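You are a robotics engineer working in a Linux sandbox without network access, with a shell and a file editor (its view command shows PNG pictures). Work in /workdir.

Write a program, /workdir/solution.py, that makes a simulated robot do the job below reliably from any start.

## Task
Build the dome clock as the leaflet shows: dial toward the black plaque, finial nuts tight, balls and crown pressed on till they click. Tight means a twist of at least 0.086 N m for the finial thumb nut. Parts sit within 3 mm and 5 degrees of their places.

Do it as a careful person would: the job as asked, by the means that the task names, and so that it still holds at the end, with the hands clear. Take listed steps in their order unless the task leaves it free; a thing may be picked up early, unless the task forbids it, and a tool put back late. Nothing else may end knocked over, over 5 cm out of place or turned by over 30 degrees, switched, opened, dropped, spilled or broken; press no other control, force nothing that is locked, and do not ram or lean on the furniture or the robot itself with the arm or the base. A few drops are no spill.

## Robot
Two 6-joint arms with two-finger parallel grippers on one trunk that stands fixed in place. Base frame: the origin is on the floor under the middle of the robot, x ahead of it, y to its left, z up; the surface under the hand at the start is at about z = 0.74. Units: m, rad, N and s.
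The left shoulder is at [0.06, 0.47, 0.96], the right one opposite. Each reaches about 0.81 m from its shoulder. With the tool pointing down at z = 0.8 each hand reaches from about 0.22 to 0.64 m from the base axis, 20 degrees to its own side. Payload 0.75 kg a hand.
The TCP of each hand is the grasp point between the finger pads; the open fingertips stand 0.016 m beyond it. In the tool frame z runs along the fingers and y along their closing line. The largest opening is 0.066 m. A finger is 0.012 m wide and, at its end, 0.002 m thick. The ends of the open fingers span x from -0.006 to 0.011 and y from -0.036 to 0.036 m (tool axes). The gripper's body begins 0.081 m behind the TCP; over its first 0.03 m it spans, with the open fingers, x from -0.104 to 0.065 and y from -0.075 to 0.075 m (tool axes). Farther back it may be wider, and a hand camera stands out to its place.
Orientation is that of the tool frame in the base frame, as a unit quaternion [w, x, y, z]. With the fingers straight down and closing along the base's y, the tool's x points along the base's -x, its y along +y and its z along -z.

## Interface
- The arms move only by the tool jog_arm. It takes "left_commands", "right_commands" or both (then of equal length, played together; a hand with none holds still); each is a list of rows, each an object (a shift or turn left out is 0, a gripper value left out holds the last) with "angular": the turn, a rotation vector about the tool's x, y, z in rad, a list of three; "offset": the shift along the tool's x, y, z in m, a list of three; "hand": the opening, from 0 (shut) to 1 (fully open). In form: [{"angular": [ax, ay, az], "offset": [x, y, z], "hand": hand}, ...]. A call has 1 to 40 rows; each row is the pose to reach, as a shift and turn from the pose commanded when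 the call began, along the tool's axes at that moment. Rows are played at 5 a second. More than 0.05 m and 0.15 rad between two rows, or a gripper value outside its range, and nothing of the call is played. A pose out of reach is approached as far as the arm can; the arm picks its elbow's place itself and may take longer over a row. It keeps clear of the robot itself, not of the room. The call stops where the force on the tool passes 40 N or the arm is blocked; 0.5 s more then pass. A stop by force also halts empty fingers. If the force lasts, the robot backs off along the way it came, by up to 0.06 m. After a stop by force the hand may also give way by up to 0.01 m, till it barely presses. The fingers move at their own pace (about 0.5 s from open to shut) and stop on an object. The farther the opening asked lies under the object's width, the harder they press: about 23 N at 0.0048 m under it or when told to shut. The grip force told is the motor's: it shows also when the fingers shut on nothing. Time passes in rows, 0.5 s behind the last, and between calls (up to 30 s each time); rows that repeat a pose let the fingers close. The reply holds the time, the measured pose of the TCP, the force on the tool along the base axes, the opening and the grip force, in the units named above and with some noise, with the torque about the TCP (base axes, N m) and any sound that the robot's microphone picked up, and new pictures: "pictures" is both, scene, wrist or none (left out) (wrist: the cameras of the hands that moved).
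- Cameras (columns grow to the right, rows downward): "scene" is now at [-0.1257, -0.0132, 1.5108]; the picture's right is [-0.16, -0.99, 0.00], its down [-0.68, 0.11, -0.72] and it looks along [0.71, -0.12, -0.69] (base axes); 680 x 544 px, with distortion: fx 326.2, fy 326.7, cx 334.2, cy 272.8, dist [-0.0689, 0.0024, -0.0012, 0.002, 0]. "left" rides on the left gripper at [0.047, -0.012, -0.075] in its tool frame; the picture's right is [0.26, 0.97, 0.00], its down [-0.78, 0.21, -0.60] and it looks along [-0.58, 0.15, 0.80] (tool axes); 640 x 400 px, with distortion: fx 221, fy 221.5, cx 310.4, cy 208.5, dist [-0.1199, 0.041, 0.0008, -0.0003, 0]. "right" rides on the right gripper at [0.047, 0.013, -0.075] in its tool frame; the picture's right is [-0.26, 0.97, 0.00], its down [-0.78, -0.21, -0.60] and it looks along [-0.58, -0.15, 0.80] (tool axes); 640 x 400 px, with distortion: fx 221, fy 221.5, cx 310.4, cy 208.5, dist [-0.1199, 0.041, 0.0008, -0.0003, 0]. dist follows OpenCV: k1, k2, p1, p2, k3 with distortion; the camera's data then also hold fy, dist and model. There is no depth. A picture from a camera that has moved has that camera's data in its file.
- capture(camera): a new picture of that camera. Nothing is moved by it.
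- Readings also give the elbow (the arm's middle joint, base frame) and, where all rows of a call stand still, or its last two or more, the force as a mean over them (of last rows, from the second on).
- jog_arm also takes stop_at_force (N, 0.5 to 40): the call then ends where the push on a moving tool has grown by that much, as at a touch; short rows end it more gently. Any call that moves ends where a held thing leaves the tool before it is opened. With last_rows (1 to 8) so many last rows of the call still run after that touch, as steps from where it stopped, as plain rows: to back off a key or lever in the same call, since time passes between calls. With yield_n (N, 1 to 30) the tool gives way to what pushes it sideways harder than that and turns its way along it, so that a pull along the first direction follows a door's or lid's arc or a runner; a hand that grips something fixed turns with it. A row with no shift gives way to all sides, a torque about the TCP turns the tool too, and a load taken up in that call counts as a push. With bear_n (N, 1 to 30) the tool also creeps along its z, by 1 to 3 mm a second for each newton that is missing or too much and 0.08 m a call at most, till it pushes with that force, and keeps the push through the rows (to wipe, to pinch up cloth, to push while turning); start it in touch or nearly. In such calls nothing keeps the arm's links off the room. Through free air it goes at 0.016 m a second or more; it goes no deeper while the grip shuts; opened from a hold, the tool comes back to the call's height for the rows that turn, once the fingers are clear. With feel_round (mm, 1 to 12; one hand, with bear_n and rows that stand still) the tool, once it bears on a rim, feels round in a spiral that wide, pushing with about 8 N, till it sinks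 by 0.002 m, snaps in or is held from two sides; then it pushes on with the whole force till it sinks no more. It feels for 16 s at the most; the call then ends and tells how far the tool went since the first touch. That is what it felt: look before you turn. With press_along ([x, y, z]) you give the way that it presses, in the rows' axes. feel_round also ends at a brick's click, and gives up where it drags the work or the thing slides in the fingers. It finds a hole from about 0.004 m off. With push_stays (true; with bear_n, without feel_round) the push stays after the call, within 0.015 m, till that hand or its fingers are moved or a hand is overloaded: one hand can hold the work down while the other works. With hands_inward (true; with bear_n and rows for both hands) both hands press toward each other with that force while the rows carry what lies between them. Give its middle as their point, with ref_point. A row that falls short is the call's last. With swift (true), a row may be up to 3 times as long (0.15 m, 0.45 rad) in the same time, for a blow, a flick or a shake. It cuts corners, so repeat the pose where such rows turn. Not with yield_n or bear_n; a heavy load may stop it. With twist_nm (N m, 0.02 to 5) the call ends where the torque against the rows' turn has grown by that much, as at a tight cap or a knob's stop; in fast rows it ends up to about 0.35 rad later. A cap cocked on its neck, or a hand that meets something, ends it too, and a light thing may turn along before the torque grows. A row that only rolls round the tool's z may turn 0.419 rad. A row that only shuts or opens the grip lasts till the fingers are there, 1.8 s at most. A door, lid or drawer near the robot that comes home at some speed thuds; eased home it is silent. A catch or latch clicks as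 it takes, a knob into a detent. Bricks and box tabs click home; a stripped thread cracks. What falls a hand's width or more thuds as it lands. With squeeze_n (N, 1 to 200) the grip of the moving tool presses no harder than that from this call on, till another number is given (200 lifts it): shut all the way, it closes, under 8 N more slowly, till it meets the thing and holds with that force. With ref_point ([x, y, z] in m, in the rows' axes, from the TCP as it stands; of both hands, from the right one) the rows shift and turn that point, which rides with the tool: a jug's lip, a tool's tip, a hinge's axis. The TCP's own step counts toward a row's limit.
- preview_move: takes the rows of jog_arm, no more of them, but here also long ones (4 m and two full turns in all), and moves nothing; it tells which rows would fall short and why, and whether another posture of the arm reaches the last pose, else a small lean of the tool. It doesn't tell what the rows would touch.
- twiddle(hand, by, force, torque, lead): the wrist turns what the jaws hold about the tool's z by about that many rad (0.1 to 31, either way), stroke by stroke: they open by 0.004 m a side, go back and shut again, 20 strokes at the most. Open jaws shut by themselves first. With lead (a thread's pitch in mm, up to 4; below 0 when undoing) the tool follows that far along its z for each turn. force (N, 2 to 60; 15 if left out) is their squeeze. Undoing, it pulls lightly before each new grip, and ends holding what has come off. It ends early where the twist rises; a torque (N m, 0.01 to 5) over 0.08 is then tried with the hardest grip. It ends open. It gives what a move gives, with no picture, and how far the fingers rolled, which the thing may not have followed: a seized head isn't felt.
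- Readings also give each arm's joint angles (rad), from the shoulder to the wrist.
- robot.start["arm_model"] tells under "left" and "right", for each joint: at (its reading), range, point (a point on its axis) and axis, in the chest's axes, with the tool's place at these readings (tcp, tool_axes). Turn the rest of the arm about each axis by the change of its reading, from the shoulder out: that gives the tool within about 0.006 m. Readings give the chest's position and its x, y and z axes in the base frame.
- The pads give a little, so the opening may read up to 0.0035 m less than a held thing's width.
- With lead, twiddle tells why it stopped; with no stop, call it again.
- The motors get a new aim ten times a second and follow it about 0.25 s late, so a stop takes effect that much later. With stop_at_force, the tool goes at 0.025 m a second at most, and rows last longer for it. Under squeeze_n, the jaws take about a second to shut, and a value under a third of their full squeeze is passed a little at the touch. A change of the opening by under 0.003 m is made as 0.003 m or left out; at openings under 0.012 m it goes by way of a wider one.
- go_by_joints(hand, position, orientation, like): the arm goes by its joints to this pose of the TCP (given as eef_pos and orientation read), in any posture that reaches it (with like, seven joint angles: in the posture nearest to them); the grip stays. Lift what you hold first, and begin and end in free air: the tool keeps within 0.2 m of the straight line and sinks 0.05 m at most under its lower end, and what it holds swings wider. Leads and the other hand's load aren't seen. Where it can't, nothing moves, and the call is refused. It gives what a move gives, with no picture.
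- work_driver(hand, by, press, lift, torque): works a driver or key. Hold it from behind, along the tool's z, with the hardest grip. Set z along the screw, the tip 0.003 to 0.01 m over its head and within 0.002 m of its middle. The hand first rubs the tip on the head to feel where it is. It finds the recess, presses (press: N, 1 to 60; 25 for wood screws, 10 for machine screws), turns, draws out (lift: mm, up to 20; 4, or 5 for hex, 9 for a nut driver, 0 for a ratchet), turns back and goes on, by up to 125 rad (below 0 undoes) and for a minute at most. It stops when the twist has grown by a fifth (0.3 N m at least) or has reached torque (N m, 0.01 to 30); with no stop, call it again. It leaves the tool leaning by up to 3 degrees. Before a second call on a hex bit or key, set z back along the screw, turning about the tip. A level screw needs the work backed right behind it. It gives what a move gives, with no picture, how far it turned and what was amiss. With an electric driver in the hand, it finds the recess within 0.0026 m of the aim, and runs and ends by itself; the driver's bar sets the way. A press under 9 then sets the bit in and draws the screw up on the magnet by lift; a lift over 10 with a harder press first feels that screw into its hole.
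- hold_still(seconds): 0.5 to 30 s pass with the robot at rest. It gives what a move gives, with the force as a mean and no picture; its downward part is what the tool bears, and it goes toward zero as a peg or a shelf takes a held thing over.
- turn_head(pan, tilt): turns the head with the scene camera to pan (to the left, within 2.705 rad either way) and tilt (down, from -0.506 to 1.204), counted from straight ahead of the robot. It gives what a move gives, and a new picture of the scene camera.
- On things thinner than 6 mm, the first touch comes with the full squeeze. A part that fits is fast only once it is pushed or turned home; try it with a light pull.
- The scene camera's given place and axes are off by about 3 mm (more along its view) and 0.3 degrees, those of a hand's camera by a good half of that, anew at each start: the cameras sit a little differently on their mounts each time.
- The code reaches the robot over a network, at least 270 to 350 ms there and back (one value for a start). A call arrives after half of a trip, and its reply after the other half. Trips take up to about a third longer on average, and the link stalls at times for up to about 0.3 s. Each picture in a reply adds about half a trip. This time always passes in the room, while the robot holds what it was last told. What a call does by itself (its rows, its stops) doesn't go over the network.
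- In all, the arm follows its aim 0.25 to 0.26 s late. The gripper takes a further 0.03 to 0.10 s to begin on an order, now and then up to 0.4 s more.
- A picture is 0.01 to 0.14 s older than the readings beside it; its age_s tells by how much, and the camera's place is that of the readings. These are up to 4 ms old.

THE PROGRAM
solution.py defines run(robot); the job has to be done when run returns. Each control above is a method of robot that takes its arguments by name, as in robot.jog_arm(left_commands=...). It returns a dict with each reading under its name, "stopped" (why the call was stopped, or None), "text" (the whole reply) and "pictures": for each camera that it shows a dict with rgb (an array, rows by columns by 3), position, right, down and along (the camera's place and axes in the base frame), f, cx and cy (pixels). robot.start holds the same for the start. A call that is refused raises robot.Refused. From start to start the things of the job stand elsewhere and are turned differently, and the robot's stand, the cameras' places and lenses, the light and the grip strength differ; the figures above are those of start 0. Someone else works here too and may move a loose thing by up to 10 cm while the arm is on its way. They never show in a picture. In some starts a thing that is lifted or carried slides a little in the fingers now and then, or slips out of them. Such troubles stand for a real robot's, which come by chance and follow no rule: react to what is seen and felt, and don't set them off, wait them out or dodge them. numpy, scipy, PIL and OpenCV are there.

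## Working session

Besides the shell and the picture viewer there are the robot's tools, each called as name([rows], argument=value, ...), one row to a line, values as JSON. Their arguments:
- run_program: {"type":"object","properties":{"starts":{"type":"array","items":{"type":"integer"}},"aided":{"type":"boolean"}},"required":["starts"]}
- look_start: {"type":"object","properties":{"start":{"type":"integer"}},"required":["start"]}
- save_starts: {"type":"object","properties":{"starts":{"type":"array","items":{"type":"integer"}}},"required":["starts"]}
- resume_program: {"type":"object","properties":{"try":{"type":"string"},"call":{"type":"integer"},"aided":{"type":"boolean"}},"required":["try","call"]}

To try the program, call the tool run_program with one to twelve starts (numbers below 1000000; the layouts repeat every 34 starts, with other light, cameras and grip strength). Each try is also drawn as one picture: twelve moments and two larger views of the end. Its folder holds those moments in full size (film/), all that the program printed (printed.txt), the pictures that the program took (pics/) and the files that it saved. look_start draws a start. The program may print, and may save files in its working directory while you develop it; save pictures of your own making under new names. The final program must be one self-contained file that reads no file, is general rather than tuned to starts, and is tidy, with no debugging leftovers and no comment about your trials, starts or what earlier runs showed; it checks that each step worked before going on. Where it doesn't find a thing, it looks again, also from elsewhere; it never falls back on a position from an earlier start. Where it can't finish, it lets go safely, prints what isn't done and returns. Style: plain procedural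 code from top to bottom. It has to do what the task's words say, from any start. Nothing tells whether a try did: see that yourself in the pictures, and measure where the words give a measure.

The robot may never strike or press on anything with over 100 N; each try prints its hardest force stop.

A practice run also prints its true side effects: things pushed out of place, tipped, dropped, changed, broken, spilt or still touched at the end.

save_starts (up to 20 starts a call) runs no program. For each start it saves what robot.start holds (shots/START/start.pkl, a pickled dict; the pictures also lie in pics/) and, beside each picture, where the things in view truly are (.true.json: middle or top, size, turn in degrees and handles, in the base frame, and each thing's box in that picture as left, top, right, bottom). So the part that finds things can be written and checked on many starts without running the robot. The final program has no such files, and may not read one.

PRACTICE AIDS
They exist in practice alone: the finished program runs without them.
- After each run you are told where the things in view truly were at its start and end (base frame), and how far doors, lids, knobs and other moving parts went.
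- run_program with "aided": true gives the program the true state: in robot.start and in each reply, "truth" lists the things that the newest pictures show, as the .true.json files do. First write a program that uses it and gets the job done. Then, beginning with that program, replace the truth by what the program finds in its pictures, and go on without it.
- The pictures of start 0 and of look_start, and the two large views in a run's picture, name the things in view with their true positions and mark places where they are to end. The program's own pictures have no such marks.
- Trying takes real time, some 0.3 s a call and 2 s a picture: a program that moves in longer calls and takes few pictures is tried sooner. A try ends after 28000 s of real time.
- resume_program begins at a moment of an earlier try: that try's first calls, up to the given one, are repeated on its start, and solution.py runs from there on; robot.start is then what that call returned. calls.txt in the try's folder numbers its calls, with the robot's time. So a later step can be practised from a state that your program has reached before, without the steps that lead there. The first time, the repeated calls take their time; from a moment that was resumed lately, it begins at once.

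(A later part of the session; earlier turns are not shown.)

```bash
cd /workdir; cat src/f_motion.py src/g_planning.py
```

```text
# ---------------------------------------------------------------- moving the soft arms

NOW = {"robot": None, "reply": None, "heard": ""}
WIDEST = 0.066
TOUCH = 3.5
STIFFNESS = np.array([100.0, 300.0, 280.0, 100.0, 90.0, 10.0])
# For each arm: the commanded pose, what is added to the joints' lead, where each joint stands in its friction
# band (-1 to 1), the point of the tool that is to be placed exactly, and the push that is read in free air.
ARMS = {hand: {"aim": None, "trim": np.zeros(6), "way": np.zeros(6), "point": np.zeros(3), "idle": 0.0} for hand in HANDS}


def order(control, **arguments):
    reply = NOW["reply"] = getattr(NOW["robot"], control)(**arguments)
    NOW["heard"] += str(reply.get("heard") or "")
    for thing in filter(None, map(held_by, HANDS)):
        if abs(width_now(thing["where"]) - thing["width"]) > 0.0045:
            ARMS[thing["where"]]["aim"] = read_pose(reply, thing["where"])
            lose(thing)
            raise RuntimeError("the %s slipped from the fingers" % thing["kind"])
    return reply


def clicked():
    return "snap" in NOW["heard"] or "click" in NOW["heard"]


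def tool_now(hand):
    return true_pose(hand, read_joints(NOW["reply"], hand), read_pose(NOW["reply"], hand))


def joints_now(hand):
    q = read_joints(NOW["reply"], hand)
    fine = true_joints(hand, tool_now(hand), q)
    return q if fine is None or np.abs(fine - q).max() > 0.02 else fine


def width_now(hand):
    return NOW["reply"][hand + "_gripper_width"]


def held_by(hand):
    return next((thing for thing in THINGS.values() if thing["where"] == hand), None)


def load_of(hand):
    thing = held_by(hand)
    return thing and (thing["kind"], thing["in_hand"])


def bands(hand, q):
    """The joints sag and stick: the middle and half width of the lead that the command has over them."""
    tool, origins, _ = links(hand, q)
    elbow, out = [norm((point - SHOULDER[hand])[:2]) for point in (origins[2], carry(tool, [0, 0, -0.1]))]
    middle = np.array([0, 0.0035 - 0.05 * out, 0.03 * (elbow - out), 0, 0, 0]) + ARMS[hand]["trim"]
    return middle, np.array([0.005, 0.002 + 0.5 * np.clip(-middle[1], 0, 0.05), 0.0065, 0.0015, 0.0015, 0.004])


def command_for(hand, q):
    middle, half = bands(hand, q)
    return q + middle + half * ARMS[hand]["way"]


def play(hand, aims, opening=None, **options):
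    """Sends poses to command as rows, with more between them where they lie far apart."""
    arm, rows = ARMS[hand], []
    for aim in aims:
        last = rows[-1] if rows else arm["aim"]
        twist = twist_between(last, aim)
        count = int(max(norm(twist[:3]) / 0.045, norm(twist[3:]) / 0.14)) + 1
        rows += [between(last, aim, k / count) for k in range(1, count + 1)]
    while rows:
        steps = [inverse(arm["aim"]) @ row for row in rows[:40]]
        count = next((k for k, step in enumerate(steps) if norm(vector_of(step[:3, :3])) > 2.5), len(steps))
        commands = [{"offset": step[:3, 3].tolist(), "angular": vector_of(step[:3, :3]).tolist()} for step in steps[:count]]
        if opening is not None:
            commands[0]["hand"] = float(np.clip(opening / WIDEST, 0, 1))
        more = options if count == len(rows) else dict(options, pictures="none")
        reply = order("jog_arm", **{hand + "_commands": commands, "pictures": "none", **more})
        arm["aim"], rows = rows[count - 1], rows[count:]
        if reply["stopped"] or "commanded pose is now" in reply["text"]:
            arm["aim"] = read_pose(reply, hand)
            return False
    return True


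def set_opening(hand, opening, **options):
    play(hand, [ARMS[hand]["aim"]] * 2, opening, **options)


def picture(hand):
    play(hand, [ARMS[hand]["aim"]], pictures="wrist")
    return view_of(NOW["reply"], hand)


def miss(hand, goal):
    """How far the tool's chosen point is from where the goal has it."""
    return carry(goal, ARMS[hand]["point"]) - carry(tool_now(hand), ARMS[hand]["point"])


def steadied(hand, goal):
    """The tool's pose and joints now, with a slight wobble of the wrist from the goal's orientation left out."""
    pose, q = tool_now(hand), joints_now(hand)
    if norm(twist_between(pose, goal)[3:]) < 0.012:
        calm = shifted(goal, -miss(hand, goal))
        calm_q = true_joints(hand, calm, q)
        if calm_q is not None:
            return calm, calm_q
    return pose, q


def slide(hand, goal, pace=0.02, learn=True, **options):
    """One straight move to the goal; what it falls short by is added to later moves."""
    arm, aims = ARMS[hand], []
    start, first = steadied(hand, goal)
    twist, q = twist_between(start, goal), first
    count = int(max(norm(twist[:3]) / pace, norm(twist[3:]) / (4 * pace))) + 1
    for k in range(1, count + 1):
        before, q = q, true_joints(hand, between(start, goal, k / count), q)
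        if q is None:
            raise RuntimeError("a straight move leaves the reach of the %s arm" % hand)
        rate = (q - before) * count
        arm["way"] = arm["way"] + (np.sign(rate) - arm["way"]) * np.interp(np.abs(rate), [0.0005, 0.0015, 0.008], [0, 0.7, 1])
        command = command_for(hand, q)
        aims.append(tool_at(hand, command))
    done = play(hand, aims + aims[-1:], **options)
    if done and learn:
        q = steadied(hand, goal)[1]
        middle, half = bands(hand, q)
        moved = (q - first) * np.sign(rate) > 0.0025
        arm["way"] = np.where(moved, np.sign(rate), np.clip((command - q - middle) / half, -1, 1))
        arm["trim"] = np.clip(arm["trim"] + 0.8 * np.clip(command - command_for(hand, q), -0.02, 0.02), -0.08, 0.08)
        arm["idle"] = NOW["reply"][hand + "_wrist_force"][2]
    return done


def push_now(hand):
    return NOW["reply"][hand + "_wrist_force"][2] - ARMS[hand]["idle"]


def nudge(hand, shift):
    """Lets the wrist, which sticks least, shift the tool's chosen point in all later moves."""
    tool, origins, axes = links(hand, joints_now(hand))
    lever = carry(tool, ARMS[hand]["point"]) - origins[3]
    slopes = np.r_[np.cross(axes[3:], lever).T[:2], [0.1 * axes[3:] @ UP]]
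    ARMS[hand]["trim"][3:] += np.linalg.solve(slopes.T @ slopes + 0.02 ** 2 * np.eye(3), slopes.T @ np.r_[shift[:2], 0])


def sink(hand, goal):
    """A step down on which no big joint turns back. False if the tool then bears on something."""
    q = true_joints(hand, goal, joints_now(hand))
    if q is None:
        raise RuntimeError("the %s arm can't go down there" % hand)
    ARMS[hand]["way"][1] = 1.0
    aim = tool_at(hand, command_for(hand, q))
    count = int(norm(aim[:3, 3] - ARMS[hand]["aim"][:3, 3]) / 0.006) + 1
    done = play(hand, [between(ARMS[hand]["aim"], aim, k / count) for k in range(1, count + 1)] + [aim])
    return done and push_now(hand) < TOUCH


def rest(hand, shift=(0, 0), down=0.3, **options):
    """Commands the big joints to stick where they are, and the wrist to shift the tool's chosen point."""
    arm = ARMS[hand]
    arm["trim"][3:], arm["way"] = 0, np.array([0, down, 0, 0, 0, 0])
    nudge(hand, shift)
    return play(hand, [tool_at(hand, command_for(hand, joints_now(hand)))] * 2, **options)


def roll(hand, angle, step=0.4, **options):
    """Turns the tool about its own z. False if that was stopped."""
    count = int(abs(angle) / step) + 1
    rows = [{"angular": [0.0, 0.0, angle * k / count]} for k in range(1, count + 1)]
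    reply = order("jog_arm", **{hand + "_commands": rows}, pictures="none", **options)
    ARMS[hand]["aim"] = read_pose(reply, hand) if reply["stopped"] else spun(ARMS[hand]["aim"], angle)
    return not reply["stopped"]


def press(hand, goal, force, **options):
    """Holds the tool's chosen point over the goal's, at the height it has, and pushes straight down with the force."""
    arm = ARMS[hand]
    q = true_joints(hand, shifted(goal, -miss(hand, goal)[2] * UP), joints_now(hand))
    if q is None:
        raise RuntimeError("the %s arm can't press there" % hand)
    tool, origins, axes = links(hand, q)
    arm["way"] = np.array([0, 1.0, 0, 0, 0, 0])
    torque = np.cross(axes, carry(tool, arm["point"]) - origins) @ (-force * UP)
    return play(hand, [tool_at(hand, command_for(hand, q) + torque / STIFFNESS)] * 3, **options)


def swing(hand, q):
    """Goes by the joints to these angles; where that is refused, along the same way in rows."""
    arm, here = ARMS[hand], joints_now(hand)
    arm.update(trim=np.zeros(6), way=np.sign(q - here))
    aim = tool_at(hand, command_for(hand, q))
    x, y, z, w = Rotation.from_matrix(aim[:3, :3]).as_quat().tolist()
    try:
        reply = order("go_by_joints", hand=hand, position=aim[:3, 3].tolist(), orientation=[w, x, y, z],
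                      like=np.insert(q, 2, 0.0).tolist())
    except NOW["robot"].Refused:
        stops = np.linspace(here, q, int(np.abs(q - here).max() / 0.09) + 2)[1:]
        return play(hand, [tool_at(hand, command_for(hand, stop)) for stop in stops] + [aim])
    arm["aim"] = read_pose(reply, hand) if reply["stopped"] else aim
    return not reply["stopped"]


# ---------------------------------------------------------------- clearance, postures and ways

# Points on the leaflet and on the table, how far inside its edges those lie, the pixels of the head's picture that
# show the table, and points kept free for the base.
ROOM = {"leaflet": np.zeros((0, 3)), "table": None, "inside": None, "shown": None, "reserved": np.zeros((0, 3)),
        "coming": np.zeros((0, 3))}
PARKED = np.array([0.1, -0.75, 2.0, 0.0, 1.75, 0.0])
FLIP = pose_of(rot=np.diag([-1.0, 1.0, -1.0]))


def own_body_points():
    a, z = np.meshgrid(np.arange(0, 6.28, 0.15), np.arange(0.83, 1.03, 0.02))
    radius = np.where(z < 0.92, 0.115, 0.075)
    column = np.c_[(radius * np.cos(a)).ravel(), (radius * np.sin(a)).ravel(), z.ravel()]
    x, y = np.meshgrid(np.arange(0.02, 0.161, 0.02), np.arange(-0.7, 0.7, 0.02))
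    plate = np.c_[x.ravel(), y.ravel(), np.full(x.size, 0.845)]
    return np.vstack([plate, plate[x.ravel() > 0.15] - 0.03 * UP, plate[x.ravel() > 0.15] - 0.06 * UP]
                     + [column + SHOULDER[hand] * [1, 1, 0] for hand in HANDS])


OWN_BODY = own_body_points()


def obstacles(but=(), extra=()):
    """Points on everything that stands about, but for the named things; a row each for x, y and z."""
    clouds = [carry(place_of(thing), KINDS[thing["kind"]]["skin"]) for thing in THINGS.values()
              if thing["name"] not in but and thing["where"] not in HANDS]
    clouds += [carry(pose, KINDS[kind_named(name)]["skin"]) for name, pose in LOST.items() if name not in THINGS]
    return np.vstack(clouds + [ROOM["leaflet"], ROOM["coming"], OWN_BODY] + list(extra)).T.copy()


def boxed(cloud, low, high):
    return cloud.compress(((cloud > low[:, None]) & (cloud < high[:, None])).all(0), axis=1)


def seen_from(pose, cloud):
    return pose[:3, :3].T @ (cloud - pose[:3, 3:])


def block_distance(block, cloud, limit):
    cloud = boxed(cloud, block["low"] - limit, block["high"] + limit)
    return float((block["planes"][:, :3] @ cloud + block["planes"][:, 3:]).max(0).min(initial=limit))


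def height_of(block, pose):
    """How high the block's lowest corner is above the table."""
    return (block["corners"] @ pose[2, :3]).min() + pose[2, 3] - TABLE


def clearance(hand, q, opening, cloud, load=None, limit=0.02):
    """The least room (m) that fingers, hand, forearm and a load (kind, pose in the hand) have at these joint angles.

    The table counts as an obstacle for all but the fingertips and the load, which only must not enter it.
    """
    tool, origins, _ = links(hand, q + ERRORS[hand][:6])
    tool, rooms = shoulder_error(hand) @ tool, [limit]
    corners = carry(tool, HAND_BOX)
    local = seen_from(tool, boxed(cloud, corners.min(0) - limit, corners.max(0) + limit))
    for block in PALM:
        rooms += [block_distance(block, local, limit + 0.002) - 0.002, height_of(block, tool) - 0.001]
    for side in (-1, 1):
        finger = pose_of([0, side * opening / 2, 0])
        for block in FINGER_BLOCKS[side]:
            low = height_of(block, tool @ finger) - 0.0008
            rooms += [block_distance(block, local - finger[:3, 3:], limit), limit if low > 0 else low]
    if load:
        hull, pose = KINDS[load[0]]["hull"], tool @ load[1]
        corners = carry(pose, hull["corners"])
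        local = seen_from(pose, boxed(cloud, corners.min(0) - limit, corners.max(0) + limit))
        rooms += [block_distance(hull, local, limit), height_of(hull, pose) + 0.005]
    elbow, wrist = origins[2], origins[3]
    tall = boxed(cloud, np.minimum(elbow, wrist) - 0.08, np.maximum(elbow, wrist) + 0.08).T - elbow
    share = np.clip(tall @ (wrist - elbow) / FOREARM ** 2, 0, 1)
    return min(*rooms, np.linalg.norm(tall - share[:, None] * (wrist - elbow), axis=1).min(initial=1.0) - 0.05)


def strain(q):
    """How awkward a posture is: near a stop, stretched out, or with a straight wrist (1 is a lot)."""
    if q is None or (q < JOINT_LOW + 0.1).any() or (q > JOINT_HIGH - 0.1).any() or q[2] < 0.5 or abs(q[3]) > 2.0:
        return np.inf
    return (max(0.0, 0.95 - q[2]) / 0.45) ** 2 + (max(0.0, 0.45 - abs(q[4])) / 0.25) ** 2 + 0.15 * q[3] ** 2 + 0.01 * q[5] ** 2


def joints_along(hand, poses, near=None):
    """Joint angles for the poses in turn, in one posture, or None where that can't be."""
    path = []
    for pose in poses:
        q = true_joints(hand, pose, path[-1] if path else near)
        if strain(q) == np.inf or (path and np.abs(q - path[-1]).max() > 0.9):
            return None
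        path.append(q)
    return path


def way_room(hand, stops, opening, cloud, load, enough):
    """The least room along a way by the joints; close to its ends less is asked for."""
    least = np.inf
    ends = [true_tool(hand, stops[k])[:3, 3] for k in (0, -1)]
    for a, b in zip(stops, stops[1:]):
        count = int(np.abs((b - a) * [1, 1, 1, 0.4, 0.5, 0.3]).max() / 0.035) + 2
        for q in np.linspace(a, b, count)[1:]:
            away = min(norm(true_tool(hand, q)[:3, 3] - end) for end in ends)
            wanted = min(0.03, 0.002 + 0.3 * away)
            least = min(least, clearance(hand, q, opening, cloud, load, 0.031) - wanted)
            if least < enough:
                return least
    return least


def ways_between(hand, here, goal):
    """Ways by the joints: the direct one, ways that keep the tool's lean over higher stops, and ways that lean the arm back."""
    yield [here, goal]
    ends = true_tool(hand, here), true_tool(hand, goal)
    for lift in (0.0, 0.05, 0.12):
        for share in (0.0, 0.2, 0.4):
            tops = [between(*ends, part) for part in (share, 1 - share)]
            tops = [shifted(top, (max(end[2, 3] for end in ends) + lift - top[2, 3]) * UP) for top in tops]
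            stops = [true_joints(hand, top, near) for top, near in zip(tops, (here, goal))]
            if all(strain(q) < np.inf and np.abs(q - near).max() < 1.5 for q, near in zip(stops, (here, goal))):
                yield [here] + stops + [goal]
    for lean in (0.15, 0.3, 0.5, 0.8):
        for tuck in (0, -0.6, 0.6):
            up = lean * np.array([0, -1.0, tuck, 0, -min(tuck, 0), 0])
            for stops in ([(here + goal) / 2 + up], [here + up, goal + up]):
                yield [here] + [np.clip(q, JOINT_LOW + [0.05, 0.05, 0.4, 0.05, 0.05, 0.05], JOINT_HIGH - 0.05) for q in stops] + [goal]


def best_way(hand, goal):
    cloud, best = obstacles(), (-np.inf, None)
    for stops in ways_between(hand, joints_now(hand), goal):
        room = way_room(hand, stops, width_now(hand), cloud, load_of(hand), best[0])
        best = max(best, (room, stops), key=lambda way: way[0])
        if room >= 0:
            break
    if best[0] < -0.015:
        raise RuntimeError("the %s arm has no clear way" % hand)
    return best[1]


def travel(hand, goal):
    """Takes the arm to these joint angles by a way that keeps clear of things; the other arm gets out of the way."""
    other = HANDS[1 - HANDS.index(hand)]
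    if goal is not PARKED and np.abs(joints_now(other) - PARKED).max() > 0.15:
        travel(other, PARKED)
    for _ in range(3):
        for q in best_way(hand, goal)[1:]:
            if np.abs(q - joints_now(hand)).max() > 0.02 and not swing(hand, q):
                raise RuntimeError("the %s arm was stopped on its way" % hand)
            if np.abs(q - joints_now(hand)).max() > 0.4:
                break
        else:
            return
    raise RuntimeError("the %s arm doesn't take the posture asked for" % hand)
```

```bash
cd /workdir; cat src/h_grips.py src/i_finding.py
```

```text
# ---------------------------------------------------------------- choosing a grip

SPOKES = 24
LIFT = 0.08
LEANS = np.array([-40, -30, -15, 0, 15, 30, 40, 50, 60])
# Where a thing is taken: the height of the pads on it, how far beyond the TCP that lies, its width there (mm),
# how far the tool may lean (degrees), and on which of the SPOKES headings in the thing's own frame.
GRIPS = {
    "base": (35, 10, 17.4, 60, range(SPOKES)),
    "pendulum": (55, 6, 10.7, 50, range(SPOKES)),
    "ball": (8.8, 10, 19.6, 50, range(SPOKES)),
    "pillar": (60, 6, 15.5, 50, range(SPOKES)),
    "platform": (1.5, 9, 27.4, 30, (0, 12)),
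    "nut": (9.5, 10.5, 15, 50, range(SPOKES)),
    "movement": (44, 6, 47.5, 50, (6, 18)),
    "crown": (20, 10.2, 16, 50, range(SPOKES)),
    "dome": (214, 7, 23.5, 60, range(SPOKES)),
}
LENGTH = {"nut": 28.0, "crown": 34.0}


def upright(pose):
    return tilt_of(pose) < 0.2


def heading_of(pose):
    """Where a thing's axis points if it lies or leans, else where its own x points."""
    return yaw_of(pose) if upright(pose) else float(np.arctan2(pose[1, 2], pose[0, 2]))


def tool_rot(heading, lean):
    """With a lean above 0 the tool points along the heading, the camera beneath it."""
    return rot_z(heading) @ rot_y(-lean) @ FLIP[:3, :3]


def grips_on(kind, pose):
    """The grips that could take the thing where it is; the fingers close level, across its axis or at need along it.

    The base is taken by its socket, or by the socket and a rod together.
    """
    height, depth, width, steepest, spokes = GRIPS[kind]
    across = (SPOKES // 4, 3 * SPOKES // 4)
    ways = [(spoke, (0, 0, height), width, 0.0) for spoke in (spokes if upright(pose) else (0, SPOKES // 2))]
    if kind in LENGTH and not upright(pose):
        ways += [(spoke, (0, 0, LENGTH[kind] / 2), LENGTH[kind], 2.0) for spoke in across]
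    if kind == "base":
        ways += [(spoke, (side * (ROD + 2 - width / 2) / 2, 0, height), ROD + 2 + width / 2, 0.0)
                 for spoke in across for side in (-1, 1)]
    grips = []
    for lean in LEANS[np.abs(LEANS) <= steepest] * DEG:
        for spoke, pinch, width, cost in ways:
            rot = tool_rot(heading_of(pose) + spoke * 2 * np.pi / SPOKES, lean)
            pad = MM * np.array([4.7 + 1.5 * np.sin(lean), 0, depth + 2 * abs(np.sin(lean))])
            if kind == "nut" and upright(pose) and lean == 0:
                pad[0] = 1 * MM  # near the axis that the wrist rolls about
            tool = pose_of(carry(pose, MM * np.array(pinch)) - rot @ pad, rot)
            grips.append({"grip": inverse(pose) @ tool, "pad": pad, "width": width * MM, "cost": cost,
                          "opening": min(WIDEST, (width + 13) * MM)})
    return grips


def all_round(pose, count=SPOKES):
    """The pose turned about the vertical through its origin, in so many steps."""
    return [twisted(pose, np.r_[0, 0, 0, 0, 0, k * 2 * np.pi / count]) for k in range(count)]


def station(hand, tool, rise):
    """A place of the tool that is reached from so far straight above, with the cost of its postures."""
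    path = joints_along(hand, (shifted(tool, share * rise * UP) for share in (0, 0.15, 0.4, 0.7, 1)))
    cost = np.inf
    if path:
        cost = 0.5 * strain(path[0]) + 0.3 * strain(path[-1]) + 0.5 * tilt_of(tool @ FLIP) ** 2
        cost += 0.4 * max(0.0, 1.6 - path[0][2])  # a stretched arm is unsteady
    return {"hand": hand, "tool": tool, "rise": rise, "path": path, "cost": cost, "crowding": None}


def crowding(place, opening, cloud, own=None):
    """What it costs that things stand near the hand on its way down to a station."""
    if place["crowding"] is None:
        room = 1.0
        for q in place["path"]:
            room = min(room, clearance(place["hand"], q, opening, cloud, limit=0.012))
            if room < 0.001 or (own is not None and clearance(place["hand"], q, opening, own, limit=0.002) < 0.001):
                room = 0.0
                break
        place["room"] = room
        place["crowding"] = np.inf if room < 0.001 else 3 * (1 - room / 0.012) ** 3
    return place["crowding"]


def plan_carry(thing, here, goals, drop, steepest=None):
    """The best way to take a thing from 'here' (None: it is in a hand already) and set it at one of the goals, or None.

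    It is let down from 'drop' above the goal, the tool leaning by 'steepest' at most.
    """
    kind = thing["kind"]
    lowest = -np.cos(((GRIPS[kind][3] if steepest is None else steepest) + 4) * DEG)
    options, goals = [], np.array(goals)
    held = here is None and dict(thing["hold"], grip=inverse(thing["in_hand"]))
    for hand in [thing["where"]] if held else HANDS:
        sets = {}
        for grip in [held] if held else grips_on(kind, here):
            ends = [end for end in goals @ grip["grip"] if end[2, 2] < lowest]
            take = {"cost": 0.0, "crowding": 0.0} if held or not ends else station(hand, here @ grip["grip"], LIFT)
            for end in ends if take["cost"] < np.inf else ():
                key = np.floor(end[:3] * [100, 100, 100, 2000] + 0.37).tobytes()
                if key not in sets:
                    sets[key] = station(hand, end, drop)
                options.append((grip["cost"] + take["cost"] + 1.5 * sets[key]["cost"], take, sets[key], grip))
    cloud, own, best = obstacles([thing["name"]]), carry(place_of(thing) if held else here, KINDS[kind]["skin"]).T, {"cost": np.inf}
    for cost, take, put_down, grip in sorted(options, key=lambda option: option[0]):
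        if cost >= best["cost"]:
            break
        cost += crowding(take, grip["opening"], cloud, own)
        if cost < best["cost"]:
            cost += crowding(put_down, grip["opening"] - 0.004, cloud)
        if cost < best["cost"]:
            best = dict(grip, cost=cost, hand=put_down["hand"], take=take, set=put_down,
                        goal=put_down["tool"] @ inverse(grip["grip"]))
    return best if best["cost"] < np.inf else None


def resting(kind, spot, tilt=0.0, heading=0.0):
    """The pose of a thing that rests on the table with its axis so tilted, its middle over the spot."""
    rot, solid = rot_z(heading) @ rot_y(tilt), KINDS[kind]["solid"]
    middle = rot @ solid["middle"]
    return pose_of([spot[0] - middle[0], spot[1] - middle[1], TABLE - (np.vstack(solid["corners"]) @ rot[2]).min()], rot)


def free_spots(thing):
    """Places on the table with room for the thing and a hand, the handiest first."""
    cloud, spots = obstacles([thing["name"]], [ROOM["reserved"]]).T, ROOM["table"]
    footprint = np.linalg.norm(KINDS[thing["kind"]]["hull"]["corners"][:, :2], axis=1).max()
    room = KDTree(cloud[:, :2]).query(spots, distance_upper_bound=0.2)[0] - max(footprint, 0.017)
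    tall = KDTree(cloud[cloud[:, 2] > TABLE + 0.05, :2]).query(spots, distance_upper_bound=0.2)[0]
    reach = np.min([np.linalg.norm(spots - SHOULDER[hand][:2], axis=1) for hand in HANDS], axis=0)
    cost = (np.maximum(0.06 - room, 0) / 0.04) ** 2 + (np.maximum(0.14 - tall, 0) / 0.08) ** 2 + ((reach - 0.43) / 0.15) ** 2
    cost += np.linalg.norm(spots - place_of(thing)[:2, 3], axis=1) + 2 * np.abs(spots[:, 1])
    cost[(room < 0.018) | (ROOM["inside"] < footprint + 0.02)] = np.inf
    chosen = []
    while len(chosen) < 24 and cost.min() < np.inf:
        chosen.append(spots[cost.argmin()])
        cost[np.linalg.norm(spots - chosen[-1], axis=1) < 0.065] = np.inf
    return chosen


def starting_pose(thing):
    return None if thing["where"] in HANDS else place_of(thing)


def plan_stop(thing, onward):
    """The best carry to a place on the table from where 'onward' has a plan, or else to one where it can be stood up."""
    kind, here, lay = thing["kind"], starting_pose(thing), thing["stay"]["pose"]
    spots, tilt = free_spots(thing), min(tilt_of(lay), 75 * DEG) if kind == "ball" else tilt_of(lay)

    def stand_up(pose):
        return plan_carry(thing, pose, all_round(resting(kind, pose[:2, 3])), LIFT)

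    ways = [(0.0, onward)] if upright(lay) else [(tilt, onward), (0.0, onward), (tilt, stand_up)]
    for tilt, then in ways[:1] if kind == "crown" else ways:
        best = {"total": np.inf}
        for number, spot in enumerate(spots):
            rests = [resting(kind, spot, tilt, k * 2 * np.pi / SPOKES) for k in range(SPOKES)]
            if best["total"] < 3 + 0.5 * number or not plan_carry(thing, here, rests, LIFT):
                continue
            for group in [rests] if tilt == 0 and not KINDS[kind]["turns"] else [[rest] for rest in rests[::2]]:
                later = then(group[0])
                first = later and later["cost"] < best["total"] and plan_carry(thing, here, group, LIFT)
                if first and first["cost"] + later["cost"] + 0.1 * number < best["total"]:
                    best = dict(first, total=first["cost"] + later["cost"] + 0.1 * number)
        if best["total"] < np.inf:
            return best
    return None


# ---------------------------------------------------------------- finding things in pictures

BOARD_TOP = 0.008
PLATFORM_REST = 0.0195
# The parts in the order in which they are sought; the small ones are told apart together.
GROUPS = [["pillar 1", "pillar 2"], ["platform"], ["movement"], ["pendulum"], ["dome"],
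          ["ball 1", "ball 2", "ball 3", "ball 4", "nut 1", "nut 2", "crown"]]
# How each kind may rest: the tilt of its axis (degrees), the count of headings to try, and how unlikely that is.
RESTS = {"ball": [(0, 1, 0)], "nut": [(90, 12, 0), (0, 1, 0.12)], "crown": [(90, 12, 0)], "pillar": [(0, 1, 0)],
         "pendulum": [(0, 20, 0)], "platform": [(0, 24, 0)], "movement": [(0, 16, 0)], "dome": [(0, 1, 0)]}
# Points on the base's plaque and on the movement's dial: neither is brass, and both face their own -y.
FRONTS = {"base": box_piece((-12, 0, 12), (-78.7,), (5, 10)), "movement": box_piece((-16, -8, 8, 16), (-18.4,), (24, 47))}


def largest_blob(mask):
    labels, _ = ndimage.label(ndimage.binary_opening(mask > 0.5, iterations=2))
    sizes = np.bincount(labels.ravel(), minlength=2)
    return np.argwhere(labels == 1 + sizes[1:].argmax())[:, ::-1]


def map_room(view):
    """Finds the table top and the leaflet that stands on it in the head's picture."""
    top = largest_blob(view["table"])
    if len(top) < 5000:
        raise RuntimeError("the table is not in sight")
    edges = ConvexHull(points_at_height(view, top, TABLE)[:, :2]).equations
    grid = np.stack(np.meshgrid(np.arange(0.1, 0.9, 0.01), np.arange(-0.8, 0.8, 0.01)), -1).reshape(-1, 2)
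    below = points_at_height(view, np.stack(np.meshgrid(*map(np.arange, view["table"].shape[::-1])), -1), TABLE)
    room, shown = [-(points[..., :2] @ edges[:, :2].T + edges[:, 2]).max(-1) for points in (grid, below)]
    shown = shown > 0.01
    paper = largest_blob(shown & (view["rgb"].min(2) > 1.25 * np.median(sample(view["rgb"], top[None, ::20])[..., 1])))
    if len(paper) > 500:
        foot = np.array([(x, paper[paper[:, 0] == x, 1].max()) for x in np.unique(paper[:, 0])])
        foot = level = points_at_height(view, foot, TABLE)[:, :2]
        for limit in (0.04, 0.015, 0.006):
            slope, front = np.polyfit(level[:, 1], level[:, 0], 1)
            level = foot[foot[:, 0] < front + slope * foot[:, 1] + limit]
        wall = grid[(np.abs(grid[:, 0] - front - slope * grid[:, 1] - 0.05) < 0.055)
                    & (grid[:, 1] > foot[:, 1].min() - 0.01) & (grid[:, 1] < foot[:, 1].max() + 0.01)]
        ROOM["leaflet"] = np.array([[x, y, z] for x, y in wall[::2] for z in np.arange(TABLE, TABLE + 0.29, 0.02)])
        room = np.minimum(room, KDTree(wall).query(grid)[0])
        sheet = cv2.fillConvexPoly(np.zeros_like(view["covered"]), cv2.convexHull(paper.astype(np.int32)), 1)
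        shown &= sheet == 0
        room[sample(sheet, pixels_of(view, np.c_[grid, np.full(len(grid), TABLE)])[None])[0] > 0] = 0
    free = (room > 0.001) & (np.min([np.linalg.norm(grid - SHOULDER[hand][:2], axis=1) for hand in HANDS], axis=0) < 0.78)
    ROOM.update(table=grid[free], inside=room[free], shown=shown)


def find_wood(view):
    """Finds the board and the crown's block in the head's picture, by their colour and sizes."""
    wood = ndimage.binary_closing(view["wood"] * ROOM["shown"], iterations=2)
    for name, height, least, turn in (("board", BOARD_TOP, 1000, 0.06), ("block", 0.015, 60, 0.3)):
        blob = largest_blob(wood)
        if name not in THINGS and len(blob) > least:
            (x, y), (long, wide), angle = cv2.minAreaRect(points_at_height(view, blob, TABLE + height)[:, :2].astype(np.float32))
            put(name, pose_of([x, y, TABLE], rot_z((angle + 90 * (wide > long)) * DEG)), doubt_of(0.008, turn))
        if name in THINGS:
            grown = place_of(THINGS[name]) @ np.diag([1.2, 1.2, 1.2, 1])
            wood &= paint(view, KINDS[name]["solid"], grown, np.zeros_like(view["covered"])) == 0


def find_disc(view):
    """Finds the base in the head's picture as the largest patch of brass; how it is turned stays open."""
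    blob = largest_blob(view["brass"] * ROOM["shown"])
    if len(blob) < 400:
        raise RuntimeError("the base is not in sight")
    middle = np.median(points_at_height(view, blob, TABLE + 0.02), axis=0)
    turn = place_of(THINGS["base"])[:3, :3] if "base" in THINGS else None
    put_disc(pose_of([middle[0], middle[1], TABLE], turn), 0.015)


def find_rods(views, within):
    """Turns the base, by 'within' at most, so that its rods stand where the views show thin pale tips."""
    base, yaws = place_of(THINGS["base"]), np.arange(-within, within, DEG)
    tips = np.array([carry(spun(base, yaw), box_piece((-ROD, ROD), (0,), (ROD_TOP - 10, ROD_TOP - 4))) for yaw in yaws])
    for view in views:
        locate(view)
        blue = view["rgb"][..., 2]
        view["thin"] = np.clip(cv2.GaussianBlur(blue - cv2.morphologyEx(blue, cv2.MORPH_OPEN, np.ones((9, 9))), (0, 0), 1.5), 0, 30)
    THINGS["base"]["stay"]["sightings"] = []
    put("base", spun(base, yaws[votes(views, tips, "thin")[0].sum(1).argmax()]), doubt_of(0.002, 0.04))
    for view in views:
        notice(view, ["base"])


def support(kind, spots):
    """How high above the table a thing rests at these spots."""
    if "board" not in THINGS:
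        return np.zeros(spots.shape[:-1])
    board = place_of(THINGS["board"])
    local = np.abs((spots - board[:2, 3]) @ board[:2, :2])
    return (local < [0.115, 0.085]).all(-1) * (PLATFORM_REST if kind == "platform" else BOARD_TOP)


def brass_spots(views, kind, count):
    """The places where most views agree on brass at the height of such a thing's middle."""
    low, high = ROOM["table"].min(0) - 0.01, ROOM["table"].max(0) + 0.01
    grid = np.stack(np.meshgrid(*[np.arange(a, b, 0.003) for a, b in zip(low, high)]), -1)
    height = {"pendulum": 0.016, "nut": 0.008, "crown": 0.008}.get(kind, outer_body(kind)["middle"][2])
    shown, seen = votes(views, np.dstack([grid, TABLE + height + support(kind, grid)]))
    share = ndimage.gaussian_filter(shown / (seen + 0.3), {"pendulum": 4, "platform": 5, "movement": 4}.get(kind, 1.5))
    peaks = (share == ndimage.maximum_filter(share, 7)) & (share > 0.2)
    spots = grid[peaks][np.argsort(-share[peaks])]
    return spots[KDTree(ROOM["table"]).query(spots)[0] < 0.015][:count]


def coarseness(view, point):
    """The size of a pixel at the point; infinite if the point is out of sight."""
    return norm(point - view["pose"][:3, 3]) / view["focal"][0] if in_sight(view, pixels_of(view, point)) else np.inf


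def likeness(views, kind, pose):
    """How well such a thing at about this pose explains the nearest views, and where they would have it."""
    body, stuff = KINDS[kind]["features"][0]
    sizes = np.array([coarseness(view, carry(pose, body["middle"])) for view in views])
    total, weights, place = 0.0, 1e-9, 1e-9 * pose[:3, 3]
    for k in np.argsort(sizes)[:min(4, np.isfinite(sizes).sum())]:
        score, moved = match(views[k], body, stuff, pose, 0.006 + 0.2 * body["radius"])
        total, weights, place = total + score / sizes[k], weights + 1 / sizes[k], place + moved[:3, 3] / sizes[k]
    return total / (weights + 50), pose_of(place / weights, pose[:3, :3])


def rests_at(views, kind, spot):
    """The ways in which such a thing may rest at the spot, each with its score, the likeliest first."""
    options = []
    for tilt, count, odd in RESTS[kind]:
        for k in range(count // max(KINDS[kind]["turns"], 1)):
            pose = shifted(resting(kind, spot, tilt * DEG, k * 2 * np.pi / count), support(kind, spot) * UP)
            score, pose = likeness(views, kind, pose)
            options.append((score - odd, pose))
    return sorted(options, key=lambda option: -option[0])


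def put_at_rest(name, pose, shift, turn):
    """Notes a thing on the table; the turn of a round one that stands upright doesn't matter."""
    return put(name, pose, doubt_of(shift, turn if KINDS[kind_named(name)]["turns"] or not upright(pose) else 0.002))


def find(names, views):
    """Seeks the named things among the brass that nothing else accounts for."""
    kinds = [kind_named(name) for name in names]
    for name in set(names) & set(THINGS):
        THINGS.pop(name)["stay"]["sightings"] = []
    for view in views:
        locate(view)
    clear = [without_others(view) for view in views]
    spots = brass_spots(clear, kinds[0], 2 * len(names) + 4)
    rests = {kind: [rests_at(clear, kind, spot)[0] for spot in spots] for kind in set(kinds)}
    scores = np.array([[score for score, _ in rests[kind]] for kind in kinds])
    for row, column in zip(*linear_sum_assignment(scores, maximize=True)):
        if scores[row, column] > 0.4:
            put_at_rest(names[row], rests[kinds[row]][column][1], 0.004, 0.25)
    for view in views:
        notice(view, names)


def refit(thing, views):
    """Fits the likeliest ways of resting to the edges in these close views, and keeps the best. False if none suits."""
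    name, kind, best = thing["name"], thing["kind"], (0.0, None)
    clear = [without_others(view, name) for view in views]
    for bonus, pose in [(0.1, place_of(thing))] + [(0.0, pose) for _, pose in rests_at(clear, kind, middle_of(thing)[:2])[:6]]:
        spread = doubt_of(0.002, 0.2 if KINDS[kind]["turns"] or not upright(pose) else 0.002)
        pose = fit(clear[0], thing["features"], pose, spread, (8, 6, 4, 3, 2))["pose"]
        shares = [fit(view, thing["features"], pose, spread / 3, (3, 2))["share"] for view in clear]
        best = max(best, (np.mean(shares) + likeness(clear, kind, pose)[0] + bonus, pose), key=lambda option: option[0])
    if best[0] < 0.9:
        return False
    if np.abs(twist_between(place_of(thing), best[1])[3:]).max() > 0.05 or gap(place_of(thing), best[1]) > 0.002:
        thing["stay"]["sightings"] = []
        put_at_rest(name, best[1], 0.002, 0.05)
    return any([notice(view, [name]) for view in views])


def find_turn(thing, views, within):
    """Finds how a part on the base is turned and tilted, by fits from many first guesses."""
    first, best = place_of(thing), (-1.0, None)
    tilts = (-0.06, 0, 0.06) if thing["kind"] == "pendulum" else (0,)
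    spread = doubt_of(0.0007, 0.05, 0.04 if thing["kind"] == "pendulum" else 0.003, 0.0004)
    for view in views:
        locate(view)
    for yaw in np.arange(-within, within + DEG, 4 * DEG):
        for tilt in [(x, y) for x in tilts for y in tilts]:
            found = fit(views[0], thing["features"], twisted(pose_of(first[:3, 3], rot_z(yaw_of(first) + yaw)),
                                                             np.r_[0, 0, 0, tilt, 0]), spread, (4, 3, 2))
            counts = [fit(view, thing["features"], found["pose"], spread / 4, (2,))["count"] for view in views[1:]]
            best = max(best, (found["count"] + sum(counts), found["pose"]), key=lambda option: option[0])
    features, where = thing["features"], thing["where"]
    put(thing["name"], best[1], spread / [1, 1, 1, 2, 2, 2]).update(features=features, where=where)
    return sum(thing["name"] in notice(view, [thing["name"]]) for view in views)


def front_evidence(thing, views):
    """Above 0 if the views show the plaque or the dial where the thing's pose has it, below 0 if they show it opposite."""
    evidence = 0.0
    for sign, pose in ((1, place_of(thing)), (-1, spun(place_of(thing), np.pi))):
        points = carry(pose, FRONTS[thing["kind"]])
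        for view in views:
            facing = -unit(view["pose"][:3, 3] - points[0]) @ pose[:3, 1]
            brass, seen = votes([without_others(view, thing["name"])], points[None])
            if facing > 0.2:
                evidence += sign * facing * np.mean(seen - 2 * brass) * 0.001 / coarseness(view, points.mean(0))
    return evidence


def turn_about(thing):
    """Takes a thing's front to be where its back was thought to be; what it carries stays where it is."""
    for rider in riders(thing["name"]):
        rider["mount"] = spun(np.eye(4), np.pi) @ rider["mount"]
    put(thing["name"], spun(place_of(thing), np.pi), doubt_of(0.002, 0.03))
```

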